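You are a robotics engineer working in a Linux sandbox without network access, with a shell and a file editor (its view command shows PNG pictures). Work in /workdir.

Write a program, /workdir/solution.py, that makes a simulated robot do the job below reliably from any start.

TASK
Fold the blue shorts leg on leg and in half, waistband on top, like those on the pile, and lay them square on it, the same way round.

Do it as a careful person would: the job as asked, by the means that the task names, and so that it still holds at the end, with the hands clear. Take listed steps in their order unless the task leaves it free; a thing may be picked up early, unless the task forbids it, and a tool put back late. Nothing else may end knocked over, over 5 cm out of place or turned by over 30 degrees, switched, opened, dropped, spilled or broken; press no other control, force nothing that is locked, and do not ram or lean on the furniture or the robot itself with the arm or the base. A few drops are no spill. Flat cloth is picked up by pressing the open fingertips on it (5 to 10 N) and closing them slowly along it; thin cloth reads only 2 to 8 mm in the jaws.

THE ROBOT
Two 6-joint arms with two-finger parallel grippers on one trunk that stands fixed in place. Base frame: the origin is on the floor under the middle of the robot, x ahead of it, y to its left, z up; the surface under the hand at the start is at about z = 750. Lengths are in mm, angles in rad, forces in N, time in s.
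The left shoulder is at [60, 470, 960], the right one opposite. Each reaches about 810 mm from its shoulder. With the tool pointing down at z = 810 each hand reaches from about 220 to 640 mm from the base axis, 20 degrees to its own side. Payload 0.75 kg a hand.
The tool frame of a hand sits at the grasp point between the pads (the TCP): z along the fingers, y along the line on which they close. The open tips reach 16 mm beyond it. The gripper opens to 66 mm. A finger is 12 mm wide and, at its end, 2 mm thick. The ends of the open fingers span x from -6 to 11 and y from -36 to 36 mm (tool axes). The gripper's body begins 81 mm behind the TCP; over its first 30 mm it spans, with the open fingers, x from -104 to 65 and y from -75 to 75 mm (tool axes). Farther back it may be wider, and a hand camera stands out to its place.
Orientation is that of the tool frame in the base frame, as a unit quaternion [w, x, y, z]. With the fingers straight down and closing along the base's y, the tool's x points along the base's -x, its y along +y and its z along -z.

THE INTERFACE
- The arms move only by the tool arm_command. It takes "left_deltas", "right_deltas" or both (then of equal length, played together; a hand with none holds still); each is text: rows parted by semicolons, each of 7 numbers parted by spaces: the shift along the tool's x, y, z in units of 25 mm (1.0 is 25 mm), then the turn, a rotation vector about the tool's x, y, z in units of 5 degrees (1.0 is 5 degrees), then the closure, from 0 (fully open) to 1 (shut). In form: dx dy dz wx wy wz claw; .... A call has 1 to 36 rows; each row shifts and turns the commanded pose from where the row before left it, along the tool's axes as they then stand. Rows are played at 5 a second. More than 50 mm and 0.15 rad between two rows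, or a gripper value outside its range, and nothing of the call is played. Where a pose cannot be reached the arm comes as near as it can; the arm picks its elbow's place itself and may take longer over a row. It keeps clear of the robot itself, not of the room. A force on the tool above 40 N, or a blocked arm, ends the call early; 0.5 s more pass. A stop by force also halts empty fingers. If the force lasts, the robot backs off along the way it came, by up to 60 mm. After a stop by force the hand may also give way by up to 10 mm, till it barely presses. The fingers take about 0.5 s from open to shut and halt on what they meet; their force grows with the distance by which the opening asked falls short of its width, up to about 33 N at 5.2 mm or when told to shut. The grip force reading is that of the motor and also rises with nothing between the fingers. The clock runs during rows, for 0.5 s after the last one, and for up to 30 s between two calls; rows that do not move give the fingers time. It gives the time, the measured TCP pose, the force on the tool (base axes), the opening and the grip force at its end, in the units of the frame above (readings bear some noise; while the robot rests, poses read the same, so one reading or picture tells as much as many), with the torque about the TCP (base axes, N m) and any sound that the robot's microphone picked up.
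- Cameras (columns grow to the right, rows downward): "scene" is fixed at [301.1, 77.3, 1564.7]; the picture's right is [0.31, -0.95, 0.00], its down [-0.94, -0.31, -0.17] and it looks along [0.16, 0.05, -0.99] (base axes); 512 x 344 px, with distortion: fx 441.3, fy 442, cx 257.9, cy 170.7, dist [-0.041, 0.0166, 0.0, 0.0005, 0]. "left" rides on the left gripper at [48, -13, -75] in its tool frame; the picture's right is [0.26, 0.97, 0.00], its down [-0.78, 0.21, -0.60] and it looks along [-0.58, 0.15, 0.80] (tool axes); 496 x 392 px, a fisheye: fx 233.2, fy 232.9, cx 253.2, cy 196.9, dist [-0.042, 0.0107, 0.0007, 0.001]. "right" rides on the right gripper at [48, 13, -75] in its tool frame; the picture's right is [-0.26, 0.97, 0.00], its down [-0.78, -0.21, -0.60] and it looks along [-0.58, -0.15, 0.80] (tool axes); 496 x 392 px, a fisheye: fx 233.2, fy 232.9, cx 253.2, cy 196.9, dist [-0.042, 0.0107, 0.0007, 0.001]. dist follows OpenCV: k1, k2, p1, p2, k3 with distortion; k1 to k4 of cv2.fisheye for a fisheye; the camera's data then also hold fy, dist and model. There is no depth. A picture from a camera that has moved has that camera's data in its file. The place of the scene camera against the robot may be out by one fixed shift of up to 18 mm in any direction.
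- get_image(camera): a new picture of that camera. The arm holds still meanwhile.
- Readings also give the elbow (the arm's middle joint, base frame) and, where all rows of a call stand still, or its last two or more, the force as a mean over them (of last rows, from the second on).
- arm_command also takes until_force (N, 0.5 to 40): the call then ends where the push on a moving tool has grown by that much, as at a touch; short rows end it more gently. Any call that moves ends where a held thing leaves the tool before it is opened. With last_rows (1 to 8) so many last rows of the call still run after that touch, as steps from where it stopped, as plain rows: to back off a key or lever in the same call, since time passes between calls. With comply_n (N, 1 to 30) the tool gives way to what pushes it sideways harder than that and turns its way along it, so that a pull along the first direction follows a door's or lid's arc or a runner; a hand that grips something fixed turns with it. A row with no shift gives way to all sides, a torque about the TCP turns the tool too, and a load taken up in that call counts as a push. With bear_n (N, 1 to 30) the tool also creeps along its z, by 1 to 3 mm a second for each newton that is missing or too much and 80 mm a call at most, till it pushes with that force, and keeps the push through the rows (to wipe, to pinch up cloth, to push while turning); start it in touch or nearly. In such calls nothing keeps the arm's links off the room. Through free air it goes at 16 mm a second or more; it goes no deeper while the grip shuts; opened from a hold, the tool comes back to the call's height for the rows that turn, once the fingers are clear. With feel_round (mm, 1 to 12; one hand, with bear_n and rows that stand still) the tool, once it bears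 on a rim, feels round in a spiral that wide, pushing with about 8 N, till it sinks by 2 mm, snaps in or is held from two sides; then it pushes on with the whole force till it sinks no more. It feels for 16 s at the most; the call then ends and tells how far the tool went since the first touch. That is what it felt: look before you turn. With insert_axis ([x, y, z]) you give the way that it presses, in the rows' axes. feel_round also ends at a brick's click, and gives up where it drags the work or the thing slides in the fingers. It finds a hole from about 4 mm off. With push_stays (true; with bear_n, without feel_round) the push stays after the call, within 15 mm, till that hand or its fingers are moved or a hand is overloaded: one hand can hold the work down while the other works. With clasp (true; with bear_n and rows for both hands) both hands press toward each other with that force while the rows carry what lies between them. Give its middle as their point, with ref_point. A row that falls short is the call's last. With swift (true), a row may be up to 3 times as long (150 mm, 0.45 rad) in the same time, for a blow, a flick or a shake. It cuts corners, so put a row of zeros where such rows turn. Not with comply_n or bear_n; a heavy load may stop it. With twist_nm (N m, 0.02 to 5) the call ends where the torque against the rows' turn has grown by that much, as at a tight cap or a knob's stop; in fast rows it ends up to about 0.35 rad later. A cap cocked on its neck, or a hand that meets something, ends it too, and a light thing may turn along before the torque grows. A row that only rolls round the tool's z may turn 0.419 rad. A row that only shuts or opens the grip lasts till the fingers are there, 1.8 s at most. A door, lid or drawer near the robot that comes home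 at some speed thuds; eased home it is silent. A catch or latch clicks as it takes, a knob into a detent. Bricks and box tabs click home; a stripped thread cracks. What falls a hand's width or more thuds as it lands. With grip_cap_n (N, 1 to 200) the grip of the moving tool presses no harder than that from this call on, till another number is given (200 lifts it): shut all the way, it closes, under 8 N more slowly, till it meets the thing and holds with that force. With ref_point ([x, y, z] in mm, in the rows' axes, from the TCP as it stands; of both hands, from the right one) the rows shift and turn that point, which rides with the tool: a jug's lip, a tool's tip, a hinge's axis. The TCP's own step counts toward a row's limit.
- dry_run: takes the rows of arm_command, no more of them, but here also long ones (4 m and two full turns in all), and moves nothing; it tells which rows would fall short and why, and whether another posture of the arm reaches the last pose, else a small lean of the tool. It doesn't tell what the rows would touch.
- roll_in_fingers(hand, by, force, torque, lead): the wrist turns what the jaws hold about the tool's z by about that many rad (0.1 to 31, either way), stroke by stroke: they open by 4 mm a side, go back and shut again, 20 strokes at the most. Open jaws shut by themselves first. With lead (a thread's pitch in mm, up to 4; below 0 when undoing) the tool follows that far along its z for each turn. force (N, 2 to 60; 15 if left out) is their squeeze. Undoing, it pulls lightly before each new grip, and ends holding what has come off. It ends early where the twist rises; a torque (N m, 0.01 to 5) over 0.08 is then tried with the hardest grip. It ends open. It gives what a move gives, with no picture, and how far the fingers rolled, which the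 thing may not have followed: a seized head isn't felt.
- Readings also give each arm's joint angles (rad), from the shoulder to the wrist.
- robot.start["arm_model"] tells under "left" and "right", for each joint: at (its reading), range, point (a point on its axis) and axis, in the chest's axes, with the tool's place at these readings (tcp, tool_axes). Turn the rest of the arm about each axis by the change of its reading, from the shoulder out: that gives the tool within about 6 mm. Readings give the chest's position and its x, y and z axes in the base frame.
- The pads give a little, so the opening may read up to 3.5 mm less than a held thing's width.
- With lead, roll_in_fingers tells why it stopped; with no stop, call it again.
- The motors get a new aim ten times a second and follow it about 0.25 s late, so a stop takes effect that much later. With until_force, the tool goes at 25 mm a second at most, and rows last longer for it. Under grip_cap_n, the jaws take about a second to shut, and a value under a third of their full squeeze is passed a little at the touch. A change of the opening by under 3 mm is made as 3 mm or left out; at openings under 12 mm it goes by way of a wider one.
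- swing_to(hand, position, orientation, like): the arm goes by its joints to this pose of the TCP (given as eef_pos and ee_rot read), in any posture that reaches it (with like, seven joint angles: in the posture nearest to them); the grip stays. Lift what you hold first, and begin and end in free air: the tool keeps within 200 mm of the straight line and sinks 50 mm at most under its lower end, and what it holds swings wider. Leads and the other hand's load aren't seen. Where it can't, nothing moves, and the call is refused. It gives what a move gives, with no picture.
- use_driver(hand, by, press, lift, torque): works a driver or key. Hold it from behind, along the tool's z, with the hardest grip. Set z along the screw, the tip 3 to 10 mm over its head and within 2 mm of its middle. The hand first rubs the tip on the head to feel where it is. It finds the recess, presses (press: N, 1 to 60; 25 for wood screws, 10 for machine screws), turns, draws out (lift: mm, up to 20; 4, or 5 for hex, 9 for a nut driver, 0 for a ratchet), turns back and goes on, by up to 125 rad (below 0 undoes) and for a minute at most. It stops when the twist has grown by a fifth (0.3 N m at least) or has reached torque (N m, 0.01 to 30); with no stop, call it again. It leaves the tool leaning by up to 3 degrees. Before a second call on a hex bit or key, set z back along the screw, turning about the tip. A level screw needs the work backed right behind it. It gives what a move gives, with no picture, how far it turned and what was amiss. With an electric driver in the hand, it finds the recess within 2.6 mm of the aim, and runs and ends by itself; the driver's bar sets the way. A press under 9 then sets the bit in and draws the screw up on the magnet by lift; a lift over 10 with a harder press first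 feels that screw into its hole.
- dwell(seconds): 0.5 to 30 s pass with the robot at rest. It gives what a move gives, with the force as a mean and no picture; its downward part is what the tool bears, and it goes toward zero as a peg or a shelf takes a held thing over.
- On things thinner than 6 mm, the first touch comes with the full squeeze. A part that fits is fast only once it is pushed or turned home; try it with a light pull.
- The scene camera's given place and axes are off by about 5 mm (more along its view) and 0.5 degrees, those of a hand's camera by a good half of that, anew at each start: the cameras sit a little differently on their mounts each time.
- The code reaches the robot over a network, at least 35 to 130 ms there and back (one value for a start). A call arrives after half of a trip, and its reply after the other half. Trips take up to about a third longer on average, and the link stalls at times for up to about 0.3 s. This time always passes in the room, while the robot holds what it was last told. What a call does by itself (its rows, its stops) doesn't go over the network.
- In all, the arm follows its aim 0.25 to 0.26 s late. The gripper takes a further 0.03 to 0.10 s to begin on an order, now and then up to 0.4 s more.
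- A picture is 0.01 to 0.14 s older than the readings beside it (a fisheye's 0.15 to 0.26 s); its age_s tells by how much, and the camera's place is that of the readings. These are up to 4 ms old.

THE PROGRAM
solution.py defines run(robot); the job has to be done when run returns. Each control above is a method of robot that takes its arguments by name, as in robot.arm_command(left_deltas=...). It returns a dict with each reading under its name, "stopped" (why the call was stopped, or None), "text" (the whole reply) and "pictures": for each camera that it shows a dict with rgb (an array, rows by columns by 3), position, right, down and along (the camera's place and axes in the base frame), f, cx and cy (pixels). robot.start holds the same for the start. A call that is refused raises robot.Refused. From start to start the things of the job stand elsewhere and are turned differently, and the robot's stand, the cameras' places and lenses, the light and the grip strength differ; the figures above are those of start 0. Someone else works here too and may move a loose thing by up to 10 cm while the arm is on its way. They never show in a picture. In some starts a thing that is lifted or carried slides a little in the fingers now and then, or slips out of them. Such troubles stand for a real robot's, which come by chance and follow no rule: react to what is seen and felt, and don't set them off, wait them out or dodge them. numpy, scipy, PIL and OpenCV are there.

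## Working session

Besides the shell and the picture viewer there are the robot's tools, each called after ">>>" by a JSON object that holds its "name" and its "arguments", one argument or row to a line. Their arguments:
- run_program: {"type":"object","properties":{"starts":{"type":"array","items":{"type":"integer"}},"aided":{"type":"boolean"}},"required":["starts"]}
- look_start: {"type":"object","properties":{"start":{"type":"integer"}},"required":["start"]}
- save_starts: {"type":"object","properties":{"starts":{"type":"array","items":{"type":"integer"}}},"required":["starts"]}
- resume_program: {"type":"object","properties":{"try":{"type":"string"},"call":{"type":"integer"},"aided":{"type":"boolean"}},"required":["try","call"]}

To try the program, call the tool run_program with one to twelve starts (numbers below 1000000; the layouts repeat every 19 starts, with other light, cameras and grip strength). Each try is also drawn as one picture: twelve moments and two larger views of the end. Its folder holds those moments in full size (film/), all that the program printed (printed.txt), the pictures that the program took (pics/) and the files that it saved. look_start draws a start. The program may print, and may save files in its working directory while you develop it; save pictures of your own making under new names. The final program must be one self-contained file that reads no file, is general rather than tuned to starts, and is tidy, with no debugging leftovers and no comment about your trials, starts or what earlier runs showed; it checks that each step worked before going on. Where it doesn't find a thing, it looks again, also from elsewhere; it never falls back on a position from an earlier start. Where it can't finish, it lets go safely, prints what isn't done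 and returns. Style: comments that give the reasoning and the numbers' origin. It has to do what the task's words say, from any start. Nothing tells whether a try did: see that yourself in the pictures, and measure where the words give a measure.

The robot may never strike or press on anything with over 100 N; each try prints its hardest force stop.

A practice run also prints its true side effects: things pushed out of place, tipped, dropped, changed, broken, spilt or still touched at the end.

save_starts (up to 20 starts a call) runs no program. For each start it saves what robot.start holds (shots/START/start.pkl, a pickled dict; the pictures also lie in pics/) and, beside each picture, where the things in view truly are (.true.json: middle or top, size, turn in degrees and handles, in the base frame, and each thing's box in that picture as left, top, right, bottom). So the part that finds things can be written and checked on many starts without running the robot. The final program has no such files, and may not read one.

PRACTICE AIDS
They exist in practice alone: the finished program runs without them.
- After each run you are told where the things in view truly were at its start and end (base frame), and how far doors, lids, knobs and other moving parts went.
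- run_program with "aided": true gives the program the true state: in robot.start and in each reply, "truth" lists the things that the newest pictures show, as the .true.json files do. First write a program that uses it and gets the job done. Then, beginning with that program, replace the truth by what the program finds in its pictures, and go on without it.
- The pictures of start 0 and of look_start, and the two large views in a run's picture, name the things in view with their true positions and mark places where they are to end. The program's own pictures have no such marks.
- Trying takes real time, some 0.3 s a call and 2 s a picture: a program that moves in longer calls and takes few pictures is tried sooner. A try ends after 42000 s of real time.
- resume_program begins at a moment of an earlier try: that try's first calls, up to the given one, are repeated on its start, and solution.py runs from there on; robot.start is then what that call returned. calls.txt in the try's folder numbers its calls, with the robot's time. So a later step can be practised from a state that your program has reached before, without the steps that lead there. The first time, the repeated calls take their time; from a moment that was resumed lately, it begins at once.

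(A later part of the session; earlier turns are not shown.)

View /workdir/work/v.png

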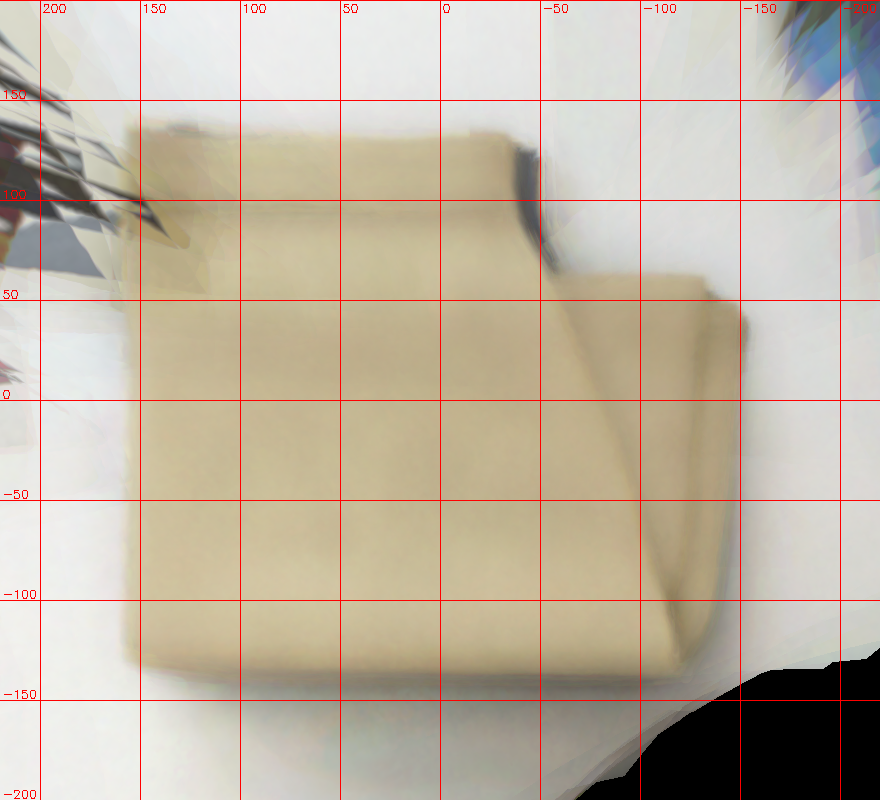

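```bash
cd /workdir && ls && ls work src runs | head -150 && cat src/a_core.py
```

```text
__pycache__
pics
runs
shots
solution.py
src
start0
work
runs:
002_start1
003_start8
004_start15
004_start2
004_start3
004_start7
005_start14
005_start15
005_start2
005_start7
005_start8
005_start9
006_start14
006_start2
006_start3
006_start8
007_start1
007_start14
007_start15
007_start2
007_start3
007_start7
007_start8
007_start9
008_start8
009_start1
009_start10
009_start11
009_start12
009_start14
009_start15
009_start16
009_start2
009_start3
009_start7
009_start8
009_start9
010_start2
011_start1
011_start10
011_start11
011_start12
011_start14
011_start15
011_start16
011_start2
011_start3
011_start7
011_start8
011_start9

src:
a_core.py
b_vision.py

work:
all0.png
all1.png
all2.png
cal.py
cal2.py
cal3.py
cal4.py
cal5.py
caldata.pkl
calfit.pkl
dbg.py
e1.py
e2.py
e3.py
e4.py
e5.py
e6.py
e7.py
e8.py
edgepts.npy
fake.py
fk.sh
geo.py
ks.py
kt.py
lib0.py
mk.sh
mont.py
none.png
p1.py
piledata.py
seq.py
t1.py
tmpl.py
tv.py
v.png
v2.png
import cv2
import numpy as np
from scipy.ndimage import distance_transform_edt, map_coordinates
from scipy.optimize import least_squares
from scipy.spatial.transform import Rotation

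TABLE = 750.0        # height of the table top
CLOTH = 754.0        # height at which the outline of flat cloth shows
TIP = 16.0           # the fingertips reach this far beyond the TCP
WRIST = 216.0        # fingertips to wrist centre
ARM_SPAN = 585.0     # shoulder to wrist centre: 606 when stretched, less a margin
UP = np.array([0.0, 0.0, 1.0])
HANDS = ('left', 'right')


class Trouble(Exception):
    """A step did not work."""


# ---------------------------------------------------------------- geometry

def turn(vector):
    """Rotation matrix of a rotation vector in rad."""
    return cv2.Rodrigues(np.asarray(vector, float))[0]


def turn_between(a, b):
    """Rotation vector, in the axes of a, that takes orientation a to b."""
    return Rotation.from_matrix(a.T @ b).as_rotvec()


def heading(degrees):
    a = np.radians(degrees)
    return np.array([np.cos(a), np.sin(a), 0.0])


def bearing(vector):
    return float(np.degrees(np.arctan2(vector[1], vector[0])))


def at_height(point, z):
    return np.array([point[0], point[1], z], float)


def orient(yaw=0.0, lean=0.0, toward=0.0):
    """Fingers down, closing across the heading `yaw`, their tips then leant toward `toward`."""
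    return turn(np.radians(lean) * heading(toward - 90)) @ turn(np.radians(yaw) * UP) @ np.diag([-1.0, 1.0, -1.0])


class Frame:
    """A place on the table: u runs along the heading `yaw`, v to the left of it."""

    def __init__(self, x, y, yaw):
        self.origin, self.yaw = np.array([x, y, 0.0]), float(yaw)
        self.u, self.v = heading(yaw), heading(yaw + 90)

    def point(self, u, v, z=CLOTH):
        return self.origin + u * self.u + v * self.v + z * UP

    def local(self, points):
        return (np.asarray(points)[..., :2] - self.origin[:2]) @ np.array([self.u[:2], self.v[:2]]).T

    def values(self):
        return np.array([self.origin[0], self.origin[1], self.yaw])


# -------------------------------------------------------------------- arms

class Arm:
    """Kinematics of one arm, and the difference between its readings and where it truly is.

    That difference is modelled as six joint offsets (degrees) and one shift (mm), which are
    measured at every start. Poses are pairs (point between the fingertips, orientation).
    """
    JOINTS = [0, 1, 3, 4, 5, 6]   # the third of the seven listed joints is fixed

    def __init__(self, name, start):
        model = start['arm_model'][name]
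        chest, axes = np.array(start['chest position']), np.array(start['chest axes'])
        self.name = name
        self.points = chest + np.array(model['point'])[self.JOINTS] @ axes
        self.axes = np.array(model['axis'])[self.JOINTS] @ axes
        self.tool = (np.array(model['tool_axes']) @ axes).T
        self.tip = chest + np.array(model['tcp']) @ axes + TIP * self.tool[:, 2]
        self.zero = np.array(model['at'])[self.JOINTS]
        self.limits = np.array(model['range'])[self.JOINTS].T
        self.shoulder = self.points[1]
        self.offsets = np.zeros(9)
        self.read(start)
        self.command = self.reading
        self.claw = float(np.clip(1 - self.gap / 66, 0, 1))

    def read(self, reply):
        w, x, y, z = reply[self.name + '_ee_rot']
        rotation = Rotation.from_quat([x, y, z, w]).as_matrix()
        self.reading = (np.array(reply[self.name + '_eef_pos']) + TIP * rotation[:, 2], rotation)
        self.joints = np.array(reply[self.name + '_joint angles'])[self.JOINTS]
        self.gap = reply[self.name + '_finger_gap']
        self.squeeze = reply[self.name + '_finger_force']
        self.force = np.array(reply[self.name + '_ft_force'])
        self.torque = np.array(reply[self.name + '_ft_torque'])

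    def chain(self, joints):
        """Fingertip pose and its Jacobian (per rad) at these joint angles."""
        points, axes = np.vstack([self.points, self.tip]), np.vstack([self.axes, self.tool.T])
        for i, angle in enumerate(joints - self.zero):
            rotation = turn(axes[i] / np.linalg.norm(axes[i]) * angle)
            points[i + 1:] = points[i] + (points[i + 1:] - points[i]) @ rotation.T
            axes[i + 1:] = axes[i + 1:] @ rotation.T
        return points[6], axes[6:].T, np.vstack([np.cross(axes[:6], points[6] - points[:6]).T, axes[:6].T])

    def solve(self, pose, joints):
        """Joint angles for a pose, by damped Newton steps from `joints`."""
        weight = np.array([1, 1, 1, 300, 300, 300])
        for _ in range(40):
            tip, rotation, jacobian = self.chain(joints)
            miss = np.r_[pose[0] - tip, rotation @ turn_between(rotation, pose[1])] * weight
            jacobian = jacobian * weight[:, None]
            step = np.linalg.solve(jacobian.T @ jacobian + 400 * np.eye(6), jacobian.T @ miss)
            joints = np.clip(joints + step / max(1, np.abs(step).max() / 0.3), *self.limits)
            if np.abs(step).max() < 0.003:
                break
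        return joints

    def sensitivity(self, joints):
        """How the nine offsets shift (mm) and turn (degrees) the fingertips."""
        jacobian = self.chain(joints)[2]
        jacobian[:3] *= np.pi / 180
        return np.c_[jacobian, np.eye(6)[:, :3]]

    def pose(self):
        """Where the hand truly is."""
        error = self.sensitivity(self.joints) @ self.offsets
        return self.reading[0] + error[:3], turn(np.radians(error[3:])) @ self.reading[1]

    def as_read(self, pose, joints):
        """The reading, and the joint angles, at which the hand truly has this pose."""
        reading = pose
        for _ in range(2):
            joints = self.solve(reading, joints)
            error = self.sensitivity(joints) @ self.offsets
            reading = (pose[0] - error[:3], turn(-np.radians(error[3:])) @ pose[1])
        return reading, joints

    def reaches(self, tip, rotation, span=ARM_SPAN):
        return np.linalg.norm(tip - WRIST * rotation[:, 2] - self.shoulder) < span

    def outstretched(self, tip, yaw, span=ARM_SPAN - 10, least=0):
        """Pose at `tip` that leans away from the shoulder no more than reach demands."""
        tip = np.asarray(tip, float)
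        for lean in range(least, 70):
            rotation = orient(yaw, lean, bearing(tip - self.shoulder))
            if self.reaches(tip, rotation, span):
                break
        return tip, rotation

    def level(self, tip, yaw):
        """Pose at `tip` with both fingertips at one height, or None where there is none."""
        toward = yaw if heading(yaw) @ (tip - self.shoulder) > 0 else yaw + 180
        for lean in range(0, 42, 2):
            rotation = orient(yaw, lean, toward)
            if self.reaches(tip, rotation):
                return np.asarray(tip, float), rotation
        return None


class Hands:
    """Moves the two arms through true poses."""

    def __init__(self, robot):
        self.robot = robot
        self.arms = {name: Arm(name, robot.start) for name in HANDS}
        self.time = robot.start['t']

    def __getitem__(self, name):
        return self.arms[name]

    def play(self, paths, **options):
        """Plays rows (tip, orientation, closure) given as readings; tells why it stopped, if so."""
        for first in range(0, len(next(iter(paths.values()))), 36):
            texts = {}
            for name, path in paths.items():
                arm, rows = self[name], []
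                for tip, rotation, arm.claw in path[first:first + 36]:
                    old_tip, old = arm.command
                    shift = old.T @ (tip - old_tip - TIP * (rotation - old)[:, 2]) / 25
                    rows.append(' '.join('%.4f' % v for v in (*shift, *np.degrees(turn_between(old, rotation)) / 5, arm.claw)))
                    arm.command = (tip, rotation)
                texts[name + '_deltas'] = '; '.join(rows)
            reply = self.robot.arm_command(**texts, **options)
            self.time = reply['t']
            for arm in self.arms.values():
                arm.read(reply)
            if reply['stopped']:
                for name in paths:
                    self[name].command = self[name].reading
                return reply['stopped']
        return None

    def follow(self, ways, step=44.0, hold=0, **options):
        """Straight moves through waypoints given as readings; the hands pass theirs together."""
        last = {name: (*self[name].command, self[name].claw) for name in ways}
        paths = {name: [] for name in ways}
        for goals in zip(*ways.values()):
            spins = [turn_between(last[name][1], goal[1]) for name, goal in zip(ways, goals)]
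            # Rows may be 50 mm and 0.15 rad long, swift ones three times that.
            most = 0.42 if options.get('swift') else 0.14
            rows = max(max(np.linalg.norm(goal[0] - last[name][0]) / step, np.linalg.norm(spin) / most)
                       for name, goal, spin in zip(ways, goals, spins))
            rows = max(1, int(np.ceil(rows)))
            for name, goal, spin in zip(ways, goals, spins):
                tip, rotation, claw = last[name]
                last[name] = (goal[0], goal[1], goal[2] if len(goal) > 2 else claw)
                paths[name] += [(tip + (goal[0] - tip) * s, rotation @ turn(spin * s), claw + (last[name][2] - claw) * s)
                                for s in np.arange(1, rows + 1) / rows]
        return self.play({name: path + path[-1:] * hold for name, path in paths.items()}, **options)

    def move(self, ways, **options):
        """Like follow, through true poses (tip, orientation[, closure])."""
        readings = {}
        for name, way in ways.items():
            joints, readings[name] = self[name].joints, []
            for goal in way:
                reading, joints = self[name].as_read(goal[:2], joints)
                readings[name].append((*reading, *goal[2:]))
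        return self.follow(readings, **options)

    def shift(self, shifts, claw=None, **options):
        """Moves hands by these vectors from where they are told to be."""
        return self.follow({name: [(self[name].command[0] + by, self[name].command[1], self[name].claw if claw is None else claw)]
                            for name, by in shifts.items()}, **options)

    def settle(self, poses, tolerance=2.0, tries=3):
        """Friction leaves the hand up to 10 mm off its command: aim past by what is missing."""
        for _ in range(tries):
            ways = {}
            for name, (tip, rotation) in poses.items():
                arm = self[name]
                now = arm.pose()
                miss, spin = tip - now[0], turn_between(now[1], rotation)
                if np.linalg.norm(miss * [1, 1, 0.5]) > tolerance or np.linalg.norm(spin) > 0.02:
                    ways[name] = [(arm.command[0] + miss * min(1, 25 / np.linalg.norm(miss)), arm.command[1] @ turn(spin))]
            if not ways:
                return
            self.follow(ways)

    def resync(self, *names):
        """After contact the command is not known exactly; in free air it is near the reading."""
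        for name in names:
            self[name].command = self[name].reading

    def bear(self, name, closures, force, **options):
        """Presses straight down with that force, for one still row per closure."""
        arm = self[name]
        before = arm.reading[0]
        self.play({name: [(*arm.command, closure) for closure in closures]},
                  bear_n=force, insert_axis=[float(v) for v in arm.command[1].T @ -UP], **options)
        # The soft arm presses with its command about 1.2 mm per newton below the hand.
        arm.command = (at_height(arm.command[0], arm.reading[0][2] - 1.2 * force), arm.command[1])
        return before[2] - arm.reading[0][2]
```

```bash
cd /workdir && cat src/b_vision.py && cat work/dbg.py && cat work/mk.sh
```

```text
# ------------------------------------------------------------------ vision

def sample(image, pixels):
    return map_coordinates(image, [pixels[..., 1], pixels[..., 0]], order=1, mode='constant')


class View:
    """A picture, with its camera placed as the present calibration has it."""

    def __init__(self, picture, mount):
        self.picture, self.mount = picture, mount
        self.rgb = np.asarray(picture['rgb'], np.float32)
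        self.given = (np.array(picture['position'], float), np.array([picture[k] for k in ('right', 'down', 'along')], float))
        self.focal, self.centre = np.array([picture['f'], picture['fy']]), np.array([picture['cx'], picture['cy']])
        if isinstance(mount, Arm):
            self.pivot, self.sensitivity = mount.reading[0], mount.sensitivity(mount.joints)
        else:
            self.pivot, self.sensitivity = self.given[0], np.eye(6)
        red, blue = self.rgb[..., 0], self.rgb[..., 2]
        # Blue cloth gives about 0.4 here, the table about 0 and the beige pile about -0.15.
        self.tint = (blue - red) / (blue + red + 20)
        self.edge_rays = self.rays(np.array(self.blue_edge()))

    def camera(self, offsets=None):
        error = self.sensitivity @ (self.mount.offsets if offsets is None else offsets)
        rotation = turn(np.radians(error[3:]))
        return self.pivot + error[:3] + rotation @ (self.given[0] - self.pivot), self.given[1] @ rotation.T

    def distort(self, rays):
        k, (x, y, z) = self.picture['dist'], np.moveaxis(rays, -1, 0)
        if self.picture['model'] == 'fisheye':
            r = np.maximum(np.hypot(x, y), 1e-9)
            angle = np.arctan2(r, z)
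            t = angle * angle
            scale = angle * (1 + t * (k[0] + t * (k[1] + t * (k[2] + t * k[3])))) / r
            return np.stack([x * scale, y * scale], -1)
        x, y = x / np.maximum(z, 1e-6), y / np.maximum(z, 1e-6)
        t = np.minimum(x * x + y * y, 1.5)
        scale = 1 + t * (k[0] + t * (k[1] + t * k[4]))
        return np.stack([x * scale + 2 * k[2] * x * y + k[3] * (t + 2 * x * x),
                         y * scale + 2 * k[3] * x * y + k[2] * (t + 2 * y * y)], -1)

    def rays(self, pixels):
        """Directions, in the camera's axes, in which these pixels look."""
        wanted = (pixels - self.centre) / self.focal
        guess = wanted
        for _ in range(8):
            r = np.maximum(np.linalg.norm(guess, axis=-1, keepdims=True), 1e-9)
            angle = r if self.picture['model'] == 'fisheye' else np.arctan(r)
            rays = np.concatenate([guess / r * np.sin(angle), np.cos(angle)], -1)
            guess = guess + wanted - self.distort(rays)
        return rays

    def pixels(self, points):
        position, axes = self.camera()
        return self.distort((points - position) @ axes.T) * self.focal + self.centre

    def ground(self, rays, z, offsets=None):
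        """Where rays meet the level plane at z."""
        position, axes = self.camera(offsets)
        rays = rays @ axes
        return position + rays * ((z - position[2]) / np.minimum(rays[..., 2:], -0.05))

    def blue_edge(self):
        """Pixels where blue cloth meets something light, and their neighbours one pixel outward."""
        red, blue = self.rgb[..., 0], self.rgb[..., 2]
        cloth = (self.tint > 0.25) & (blue > 45)
        table = (np.abs(self.tint) < 0.12) & (self.rgb.min(2) > 80)
        if cloth.sum() < 200 or table.sum() < 200:
            return np.zeros((2, 0, 2))
        # This measure is zero on the table, lit or shaded, and linear across a blurred edge.
        excess = cv2.GaussianBlur(blue - float(np.median(blue[table] / red[table])) * red, (0, 0), 0.7)
        level = 0.45 * np.median(excess[cloth])
        contours = cv2.findContours((excess > level).astype(np.uint8), cv2.RETR_LIST, cv2.CHAIN_APPROX_NONE)[0]
        pixels = np.vstack([c[::3, 0] for c in contours if len(c) > 40] + [np.zeros((0, 2), int)])
        slope = np.stack([sample(g, pixels) for g in np.gradient(excess)[::-1]], -1)
        steep = np.linalg.norm(slope, axis=1, keepdims=True) + 1e-6
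        out = -slope / steep
        pixels = pixels + out * np.clip((sample(excess, pixels)[:, None] - level) / steep, 0, 1.5)
        # Edges against the black fingers and arms are not the cloth's own.
        own = ((sample(red, pixels + 4 * out) > sample(red, pixels - 4 * out) + 20) & (steep[:, 0] > level / 5)
               & (sample(self.tint, pixels + 5 * out) < 0.15) & (sample(self.tint, pixels - 4 * out) > 0.22))
        return pixels[own], pixels[own] + out[own]

    def edge(self, z=CLOTH, offsets=None):
        """The cloth's edge on the plane at z, with each point's uncertainty in mm."""
        points, beside = self.ground(self.edge_rays, z, offsets)
        return points, np.hypot(1.5, np.linalg.norm(points - beside, axis=1))

    def colours(self, points):
        """Colours seen at these points; black outside the picture."""
        pixels = self.pixels(points)
        return np.stack([sample(self.rgb[..., i], pixels) for i in range(3)], -1)


class SceneMount:
    """The fixed camera's error: a shift (mm) and a turn (degrees)."""
    offsets = np.zeros(6)


class Outline:
    """A polygon in (u, v) with its signed distance map."""

    def __init__(self, corners):
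        self.corners = np.array(corners, float)
        self.low = self.corners.min(0) - 150
        mask = np.zeros(np.ceil(self.corners.max(0) + 150 - self.low).astype(int), np.uint8)
        cv2.fillPoly(mask, [np.round((self.corners - self.low)[:, ::-1] * 8).astype(np.int32)], 1, shift=3)
        self.map = np.where(mask, 1 - distance_transform_edt(mask), distance_transform_edt(1 - mask))

    def distance(self, uv):
        return map_coordinates(self.map, np.moveaxis(uv - self.low, -1, 0), order=1, mode='nearest')


# One half of the flat shorts, measured in pictures: u from the hems to the waist, v from the
# centre seam. The points run from the crotch round the hem and the hip to the waist.
HALF = [(193, 0), (191, 6), (186, 11), (178, 15), (160, 19), (100, 25), (0, 35), (0, 319), (20, 319), (100, 312),
        (160, 306), (177, 303), (193, 291), (200, 289), (240, 285), (280, 277), (320, 264), (360, 248), (400, 228),
        (430, 213), (445, 203), (486, 201), (483, 120), (483, 0)]
FLAT = Outline(HALF + [(u, -v) for u, v in HALF[-2:0:-1]])


def blue_and_bare(colours):
    """Which colours are blue cloth, and which surely are not (the black robot is neither)."""
    tint = (colours[..., 2] - colours[..., 0]) / (colours[..., 2] + colours[..., 0] + 20)
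    return (tint > 0.22) & (colours[..., 2] > 40), (tint < 0.15) & (colours.max(-1) > 90)


def search(views, outline, around, spread):
    """Coarse pose of an outline: the one that agrees best with the blue area, within `spread`."""
    grid = np.stack(np.meshgrid(np.arange(100, 950, 12.0), np.arange(-650, 950, 12.0), [CLOTH]), -1).reshape(-1, 3)
    votes = np.zeros(len(grid))
    for view in views:
        blue, bare = blue_and_bare(view.colours(grid))
        position = view.camera()[0]
        votes += (blue * 1.0 - bare) * ((position[2] - CLOTH) / np.linalg.norm(grid - position, axis=1) > 0.4)
    grid, votes = grid[votes != 0], np.sign(votes[votes != 0])
    best, spread = around.values(), np.array(spread, float)
    for _ in range(4):
        tries = best + np.stack(np.meshgrid(*[np.linspace(-1, 1, 7)] * 3), -1).reshape(-1, 3) * spread
        best = max(tries, key=lambda pose: votes @ (outline.distance(Frame(*pose).local(grid)) < 0))
        spread = spread / 2.5
    return Frame(*best)


def calibrate(views, shorts):
    """Fits the flat shorts' pose and the errors of the arms and the scene camera to the outline seen.

    Returns the pose and each view's median misfit, in units of its uncertainty.
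    """
    mounts = list(dict.fromkeys(view.mount for view in views))
    # Spread of the errors: degrees per joint and mm for an arm; mm and degrees for the scene camera.
    spreads = [[1, 1.5, 1.5, 2.5, 1.5, 3.5, 7, 7, 7] if isinstance(m, Arm) else [10, 10, 10, 0.5, 0.5, 0.5] for m in mounts]
    cuts = np.cumsum([3] + [len(s) for s in spreads])[:-1]

    def misfits(x):
        pose, *parts = np.split(x, cuts)
        frame, found = Frame(*pose), []
        for view in views:
            points, blur = view.edge(CLOTH, parts[mounts.index(view.mount)])
            found.append(FLAT.distance(frame.local(points)) / blur)
        return found

    def residuals(x, scale):
        parts = np.split(x, cuts)[1:]
        # Neighbouring edge points err alike, so about ten of them count as one measurement.
        misfit = np.concatenate(misfits(x))
        misfit = np.sign(misfit) * scale * np.sqrt(np.log1p((misfit / scale) ** 2) / 10)
        # The fingertips themselves are only some millimetres off, however the joints share the error.
        tips = [view.sensitivity[:3] @ parts[mounts.index(view.mount)] / 15 for view in views if isinstance(view.mount, Arm)]
        return np.concatenate([misfit, x[3:] / np.concatenate(spreads), *tips])

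    x = np.concatenate([shorts.values()] + [m.offsets for m in mounts])
    for scale in (8.0, 3.0, 1.0):
        x = least_squares(residuals, x, args=(scale,), max_nfev=15).x
    for mount, part in zip(mounts, np.split(x, cuts)[1:]):
        mount.offsets = part
    return Frame(*x[:3]), [np.median(np.abs(m)) if len(m) else 0.0 for m in misfits(x)]


def fit(views, outline, frame, keep, z=CLOTH):
    """Refines an outline's pose on those edge points whose (u, v) pass `keep`.

    Returns the pose and the (u, v) of the points that agree with it.
    """
    points, blur = (np.concatenate(part) for part in zip(*(view.edge(z) for view in views)))
    for scale in (8.0, 3.0, 1.0):
        uv = frame.local(points)
        used = keep(*uv.T) & (np.abs(outline.distance(uv)) < 60)
        if used.sum() < 15:
            return frame, uv[:0]
        frame = Frame(*least_squares(lambda pose: outline.distance(Frame(*pose).local(points[used])) / blur[used],
                                     frame.values(), loss='cauchy', f_scale=scale).x)
    uv = frame.local(points[used])
    return frame, uv[np.abs(outline.distance(uv)) < 2 * blur[used]]


import time, pickle
np.set_printoptions(precision=1, suppress=True, linewidth=200)
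T0 = time.time(); LOG = open('log.txt', 'w'); NPIC = [0]
def log(*a): print(*a, file=LOG, flush=True)
def show(job, tag, names=HANDS):
    for n in names:
        a = job.hands[n]; p, R = a.pose()
        log(f"{tag} t={job.hands.time:.1f} {n[0]} tip={p.round()} off={(a.reading[0]-a.command[0]).round()} F={a.force.round()} gap={a.gap} sq={a.squeeze}")
def snap(job, tag, cams=('scene',)):
    for c in cams:
        r = job.robot.get_image(camera=c); p = r['pictures'][c]; NPIC[0] += 1
        cv2.imwrite(f'k{NPIC[0]:02d}_{tag}_{c}.png', np.asarray(p['rgb'])[..., ::-1])
        pos, axes = View(p, job.scene if c == 'scene' else job.hands[c]).camera()
        pickle.dump(dict({k: v for k, v in p.items() if k != 'rgb'}, position=pos, right=axes[0], down=axes[1], along=axes[2]), open(f'k{NPIC[0]:02d}_{tag}_{c}.pkl', 'wb'))
        for t in r.get('truth') or []:
            if 'own_corners' in t and c == cams[0]: log('  #', tag, 'own', np.array(t['own_corners']).astype(int).tolist(), 'neck', t['neck'], 'top', t['top_z'])
            elif 'folded' in t['name']:
                now = (t['centre'], t.get('yaw'))
                if job.__dict__.setdefault('seen', {}).get(t['name']) != now: log('  #', tag, t['name'][7:12], *now)
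                job.seen[t['name']] = now
def which(robot):
    return tuple(int(v) for v in [t for t in robot.start['truth'] if 'own_corners' in t][0]['centre'][:2])
_play = Hands.play
def play(self, paths, **o):
    s = _play(self, paths, **o)
    if s: log('!! STOPPED', round(self.time, 1), list(paths), s)
    return s
Hands.play = play
#!/bin/sh
cd /workdir; cat src/a_core.py src/b_vision.py work/dbg.py "$@" > solution.py; python -m py_compile solution.py
```

```bash
cd /workdir && cat work/e7.py
```

```text
FOLDED_ONCE = Outline([(u, -v) for u, v in HALF])

class Job:
    def __init__(self, robot):
        self.robot, self.hands, self.scene = robot, Hands(robot), SceneMount()

    def look(self, camera):
        return View(self.robot.get_image(camera=camera)['pictures'][camera], self.scene if camera == 'scene' else self.hands[camera])

    def survey(self):
        hands = self.hands
        views = [View(p, self.scene if c == 'scene' else hands[c]) for c, p in self.robot.start['pictures'].items()]
        shorts, _ = calibrate(views, search(views, FLAT, Frame(250, 0, 0), (150, 250, 40)))
        for u, v, z in ((170, 150, 1000), (30, 150, 870)):
            hands.move({n: [(*hands[n].outstretched(shorts.point(u, s * v, z), shorts.yaw), 0)] for n, s in zip(HANDS, (1, -1))}, hold=1)
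            views += [self.look(n) for n in HANDS]
        shorts, misfit = calibrate(views, shorts)
        log('shorts', shorts.values(), np.round(misfit, 2).tolist())
        return shorts

    def hover(self, poses, height, claw, exact=True):
        hands = self.hands
        hands.move({n: [(p + (height + 30) * UP, R, claw), (p + height * UP, R)] for n, (p, R) in poses.items()})
        if exact:
            hands.settle({n: (p + height * UP, R) for n, (p, R) in poses.items()})

    def touch(self, name, force, floor=CLOTH):
        arm = self.hands[name]
        for _ in range(3):
            if self.hands.bear(name, [arm.claw] * 6, force) < 6 or arm.pose()[0][2] < floor + 1: break
        show(self, 'touch', [name])

    def shut(self, name, force=6):
        hands, arm, mode = self.hands, self.hands[name], self.p['grip']
        slow = list(np.linspace(0, 0.7, 7)[1:])
        if mode == 'fast': hands.bear(name, slow + [1] * 5, force)
        else:
            hands.bear(name, slow + [0.85, 1, 1, 1, 1], force); show(self, 'shut0', [name])
            if arm.squeeze < 18:
                if mode == 'again': hands.bear(name, [1 - (arm.gap + 5) / 66] * 2 + [1] * 4, force)
                else: hands.bear(name, [1] * 4, force, grip_cap_n=32)
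        show(self, 'shut', [name])

    def rise(self, names, height=60, claw=None):
        self.hands.shift({n: height * UP for n in names}, claw); self.hands.resync(*names)

    def pinch_pose(self, name, tip, yaw):
        for d in range(0, 60, 5):
            for y in (yaw + d, yaw - d):
                pose = self.hands[name].level(tip, y)
                if pose and pose[1][2, 2] < -0.85: return pose
        return self.hands[name].level(tip, bearing(tip - self.hands[name].shoulder))

    def slide_legs(self, shorts, u, v, by):
        hands = self.hands
        def pose(n, s, w, z=CLOTH):
            tip = shorts.point(u, s * w, z); R = orient(shorts.yaw, 20, shorts.yaw - 90 * s)
            return (tip, R) if hands[n].reaches(tip, R) else hands[n].outstretched(tip, shorts.yaw)
        self.hover({n: (pose(n, s, v)[0], pose(n, s, v - by)[1]) for n, s in zip(HANDS, (1, -1))}, 12, 1, False)
        for n in HANDS: self.touch(n, 4)
        hands.shift({n: -s * by * shorts.v for n, s in zip(HANDS, (1, -1))}, step=15); show(self, 'slid')
        self.rise(HANDS, 70, None)

    def first_fold(self, shorts):
        hands = self.hands; L, R = hands['left'], hands['right']; uH = 50
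        self.slide_legs(shorts, 45, 150, 55)
        hands.move({'left': [(*L.outstretched(shorts.point(300, 280, 850), 0), 1)], 'right': [(*R.outstretched(shorts.point(25, 0, 830), shorts.yaw), 0)]}, hold=1)
        snap(self, 'gap', ['right']); H = shorts.point(uH, 0)
        W0 = shorts.point(435, 0); yaw = bearing(W0 - H)
        pose = self.pinch_pose('right', H, shorts.yaw); self.hover({'right': pose}, 12, 0)
        self.touch('right', 6); self.shut('right'); snap(self, 'H', ['right'])
        H = R.pose()[0]
        for psi in range(20, 60, 2):
            W = H + (435 - uH) * heading(psi)
            if L.reaches(W, orient(psi, 20, psi), 570): break
        P = shorts.point(400, 165)
        self.hover({'left': L.outstretched(P, 0)}, 12, 1, False); self.touch('left', 4)
        below = L.command[0][2] - L.reading[0][2] + L.pose()[0][2] - P[2]
        angs = np.linspace(0, psi - yaw, 7)[1:]
        hands.move({'left': [L.outstretched(H + turn(np.radians(a) * UP) @ at_height(P - H, 0) + (P[2] - H[2] + below) * UP, a) for a in angs],
                    'right': [(H + 8 * UP, turn(np.radians(a) * UP) @ pose[1]) for a in angs]}, step=35); show(self, 'dragged')
        self.rise(['left'], 70)
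        seat = Frame(*(H - uH * heading(psi))[:2], psi)
        hands.move({'left': [(*L.outstretched(seat.point(360, 20, 900), psi), 0)]}, hold=1)
        view = self.look('left'); snap(self, 'dragged', ['scene', 'left'])
        seat, uv = fit([view], FLAT, seat, lambda u, v: u > 330); log('seat', seat.values(), len(uv), 'neck', seat.point(483, 0))
        W = seat.point(435, 0); pose = self.pinch_pose('left', W, seat.yaw); log('W', W, np.linalg.norm(W - H))
        self.hover({'left': pose}, 12, 0)
        self.touch('left', 6); self.shut('left'); snap(self, 'W', ['left'])
        span = 435 - uH - 4
        def both(W, psi, zH):
            H = at_height(W - np.sqrt(span ** 2 - (zH - W[2]) ** 2) * heading(psi), zH)
            return {'left': L.outstretched(W, psi, 590), 'right': R.outstretched(H, psi)}
        def go(seq, **kw):
            seq = [both(*s) for s in seq]; hands.move({n: [s[n] for s in seq] for n in HANDS}, **kw)
        W = L.pose()[0]; H = R.pose()[0]; psi0 = bearing(W - H)
        Ws, psis = np.array([680, 0, 1030.]), 47
        go([(W + 60 * UP, psi0, W[2] + 60)]); show(self, 'lift'); hands.resync(*HANDS)
        W = W + 60 * UP
        go([(W + (Ws - W) * s, psi0 + (psis - psi0) * s, W[2] + (1050 - W[2]) * s) for s in np.linspace(0, 1, 6)[1:]], hold=2); show(self, 'top'); snap(self, 'top', ['scene', 'left', 'right'])
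        travel, speed = self.p['travel'], self.p['speed']; n = round(7 / speed); m = round(3 / speed)
        go([(at_height(Ws, 995), psis, 1008)], hold=1); show(self, 'low'); snap(self, 'low', ['scene'])
        seq = [(at_height(Ws + 30 * s * heading(130), 995 - 70 * s), psis - 15 * s, 1008 - 30 * s) for s in np.linspace(0, 1, m + 1)[1:]]
        W = seq[-1][0]
        for a in np.linspace(0, 1, n + 1)[1:]:
            s = a + 0.16 * np.sin(np.pi * a); h = 1 - a + 0.16 * np.sin(np.pi * a)
            seq.append((at_height(W + (travel - 30) * s * heading(116), 768 + 157 * h), 32 - (13 if travel < 250 else 10) * s, 768 + 210 * h))
        go(seq, **(dict(step=140, swift=True) if speed > 1 else dict(step=48))); show(self, 'down'); snap(self, 'down')
        hands.shift({n: 0 * UP for n in HANDS}, 0.5); self.rise(HANDS, 90)
        psi = seq[-1][1] - 4
        return Frame(*(seq[-1][0] - 435 * heading(psi) + 33 * heading(psi + 90))[:2], psi)

    def find_piece(self, piece):
        hands = self.hands
        hands.move({n: [(*hands[n].outstretched(piece.point(200, v, 980), piece.yaw), 0)] for n, v in zip(HANDS, (60, -280))}, hold=1)
        views = [self.look(n) for n in HANDS]; snap(self, 'piece', ['left', 'right', 'scene'])
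        piece = search(views, FOLDED_ONCE, piece, (60, 60, 15)); piece, uv = fit(views, FOLDED_ONCE, piece, lambda u, v: u > -100, 762)
        log('piece', piece.values(), len(uv), sum(v.edge_rays.shape[1] for v in views))
        return piece

    def shift_piece(self, piece, by):
        hands = self.hands; R = hands['right']
        hands.move({'left': [([300, 450, 1000], orient(0), 0)]})
        self.hover({'right': R.outstretched(piece.point(245, -215), piece.yaw + 90)}, 20, 0, False); self.touch('right', 4, 762)
        hands.shift({'right': -by * piece.v}, step=20); self.rise(['right'], 90)
        return self.find_piece(Frame(*piece.point(0, -by)[:2], piece.yaw))

    def find_pile(self, pile):
        self.hands.move({'left': [(*self.hands['left'].outstretched(pile.point(-60, 0, 1030), 0), 0)]}, hold=1)
        snap(self, 'pile', ['left']); c, yaw = self.seen['folded beige shorts']
        return Frame(c[0], c[1], yaw + 90)

    def drag_pile(self, pile, goal, at, z, force):
        hands = self.hands; L = hands['left']
        self.hover({'left': L.outstretched(pile.point(*at, z), pile.yaw)}, 15, 0, False); self.touch('left', force, z)
        p = L.pose()[0]; uv = pile.local(p)
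        way = [L.outstretched(Frame(*(pile.values() + (goal.values() - pile.values()) * s)).point(*uv, p[2] - 1.2 * force), pile.yaw + (goal.yaw - pile.yaw) * s) for s in np.linspace(0, 1, 5)[1:]]
        hands.move({'left': way}, step=25); show(self, 'pulled', ['left']); self.rise(['left'], 80); log('goal', goal.values())
        return self.find_pile(goal)

    def push_pile(self, pile, goal):
        hands = self.hands; L = hands['left']
        def pose(f, v, z): return f.point(0, v, z), orient(f.yaw - 90, 10, f.yaw + 90)
        self.hover({'left': pose(pile, -195, 757)}, 30, 0, False); hands.move({'left': [pose(pile, -195, 765)]}); hands.settle({'left': pose(pile, -195, 757)}); show(self, 'beside', ['left'])
        hands.move({'left': [pose(Frame(*(pile.values() + (goal.values() - pile.values()) * s)), -160, 757) for s in np.linspace(0, 1, 5)]}, step=22); show(self, 'pushed', ['left'])
        hands.shift({'left': -30 * goal.v}); self.rise(['left'], 100); log('goal', goal.values())
        return self.find_pile(goal)

    def second_fold(self, piece, pile):
        hands = self.hands; L, R = hands['left'], hands['right']; p = self.p
        a = piece.yaw; out = {'left': 1, 'right': -1}; lean = {'left': 25, 'right': p['lean']}
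        tips = {'left': piece.point(207, -p['inset'] - 3, 760), 'right': piece.point(207, -288 + p['inset'], 760)}
        def pose(n, tip, psi, pitch=0, most=85):
            for more in range(0, 40, 3):
                for q in range(int(pitch), most + 1, 3):
                    Q = turn(np.radians(q) * heading(psi - 90)) @ orient(psi - 90 * out[n], lean[n] + more, psi - 90 * out[n])
                    if hands[n].reaches(tip, Q, 590): return tip, Q
                if n == 'right' and most and more >= 9: return None
        self.hover({n: pose(n, tips[n], a, 0, 0) for n in HANDS}, 14, 0); show(self, 'overP'); snap(self, 'overP', ['scene', 'left', 'right'])
        for n in HANDS:
            self.touch(n, 6, 760); self.shut(n)
        snap(self, 'gripped', ['scene', 'left', 'right'])
        tips = {n: hands[n].pose()[0] for n in HANDS}; span = np.linalg.norm(tips['left'] - tips['right']); log('span', span)
        def both(left, psi, tilt, pitch):
            for back in range(0, 300, 5):
                l = left - back * heading(psi + 90); r = l - np.sqrt(span ** 2 - tilt ** 2) * heading(psi + 90) - tilt * UP
                poses = {'left': pose('left', l, psi, pitch), 'right': pose('right', r, psi, pitch)}
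                if poses['right']:
                    if back: log('back', back)
                    return poses
        def go(seq, **kw):
            seq = [both(*s) for s in seq]; hands.move({n: [s[n] for s in seq] for n in HANDS}, **kw)
        l = tips['left']; tilt = p['tilt']
        go([(l + 60 * UP, a, 0, 0)]); hands.resync(*HANDS); show(self, 'lift2'); snap(self, 'lift2', ['scene', 'left', 'right'])
        v = 158 - p['inset'] - 3; start = pile.point(139 + 50, v, 1035)
        mid = at_height(l + 0.5 * (start - l)[0] * heading(0), 1035)
        go([(at_height(l, 940), a, tilt / 2, 10), (mid, (a + pile.yaw) / 2, tilt, 25), (start, pile.yaw, tilt, 40)], hold=2); show(self, 'top2'); snap(self, 'top2', ['scene', 'left', 'right'])
        go([(pile.point(139 + 35, v, 965 + tilt), pile.yaw, tilt, 40)], hold=1); snap(self, 'low2', ['scene'])
        seq = []
        for t in np.linspace(0, 1, round(8 / p['speed']) + 1)[1:]:
            s = t + 0.13 * np.sin(np.pi * t); h = 1 - t + 0.2 * np.sin(np.pi * t)
            seq.append((pile.point(174 - (174 + 139 - 28) * s, v, 802 + (163 + tilt) * h), pile.yaw, tilt * h, 40 - 15 * t))
        go(seq, **(dict(step=140, swift=True) if p['speed'] > 1 else dict(step=48))); show(self, 'down2')
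        hands.settle(both(*seq[-1]), 4, 1); show(self, 'down2'); snap(self, 'down2', ['scene'])
        hands.shift({n: 0 * UP for n in HANDS}, 0.65); hands.shift({n: -60 * hands[n].command[1][:, 2] for n in HANDS}, step=25); self.rise(HANDS, 70)
        hands.move({'right': [([300, -200, 1030], orient(30, 15, 30), 0)]}); snap(self, 'laid', ['scene'])

def run(robot):
    job = Job(robot); c = which(robot); job.p = p = dict(zip('grip speed travel shift lean inset tilt back'.split(), PLAN[c])); log(p)
    shorts = job.survey()
    piece = job.find_piece(job.first_fold(shorts))
    if p['shift']: piece = job.shift_piece(piece, p['shift'])
    job.hands.move({'right': [([330, -300, 1000], orient(0), 0)]})
    home = job.find_pile(Frame(400, shorts.origin[1] + 560, 0))
    outline = np.array([piece.point(u, 0) for u in range(0, 480, 10)]); h = float(np.clip(home.yaw, -8, 5))
    for y in range(220, 600, 5):
        goal = Frame(375, y, h)
        if not (np.abs(goal.local(outline)) < [139 + 25, 158 + 25]).all(1).any(): break
    pile = job.drag_pile(home, goal, (0, -100), 782, 6)
    if np.linalg.norm(pile.origin - goal.origin) > 20: pile = job.drag_pile(pile, Frame(*goal.origin[:2], pile.yaw), (0, -30), 782, 6)
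    piece = job.find_piece(piece)
    job.second_fold(piece, pile)
    pile = job.find_pile(pile)
    if p['back'] == 'push': job.push_pile(pile, home)
    else: job.drag_pile(pile, home, (0, 60), 800, 8)
    snap(job, 'end', ['left', 'scene'])

PLAN = {(462, 64): ('fast', 1, 220, 0, 45, 20, 0, 'push'), (498, 135): ('again', 1.7, 220, 0, 45, 20, 30, 'top'), (452, 56): ('cap', 1, 290, 150, 45, 20, 30, 'push'),
        (431, 17): ('fast', 1.7, 290, 150, 45, 15, 0, 'top'), (449, -97): ('again', 1, 220, 120, 45, 15, 30, 'top'), (432, 2): ('cap', 1.7, 220, 120, 35, 20, 30, 'push'),
        (469, -14): ('fast', 1, 290, 180, 35, 25, 45, 'top'), (448, -65): ('again', 1.7, 290, 180, 45, 25, 0, 'push'), (448, 85): ('again', 1, 220, 100, 45, 20, 45, 'push'),
        (471, -11): ('fast', 1.7, 220, 0, 45, 25, 30, 'top')}
```

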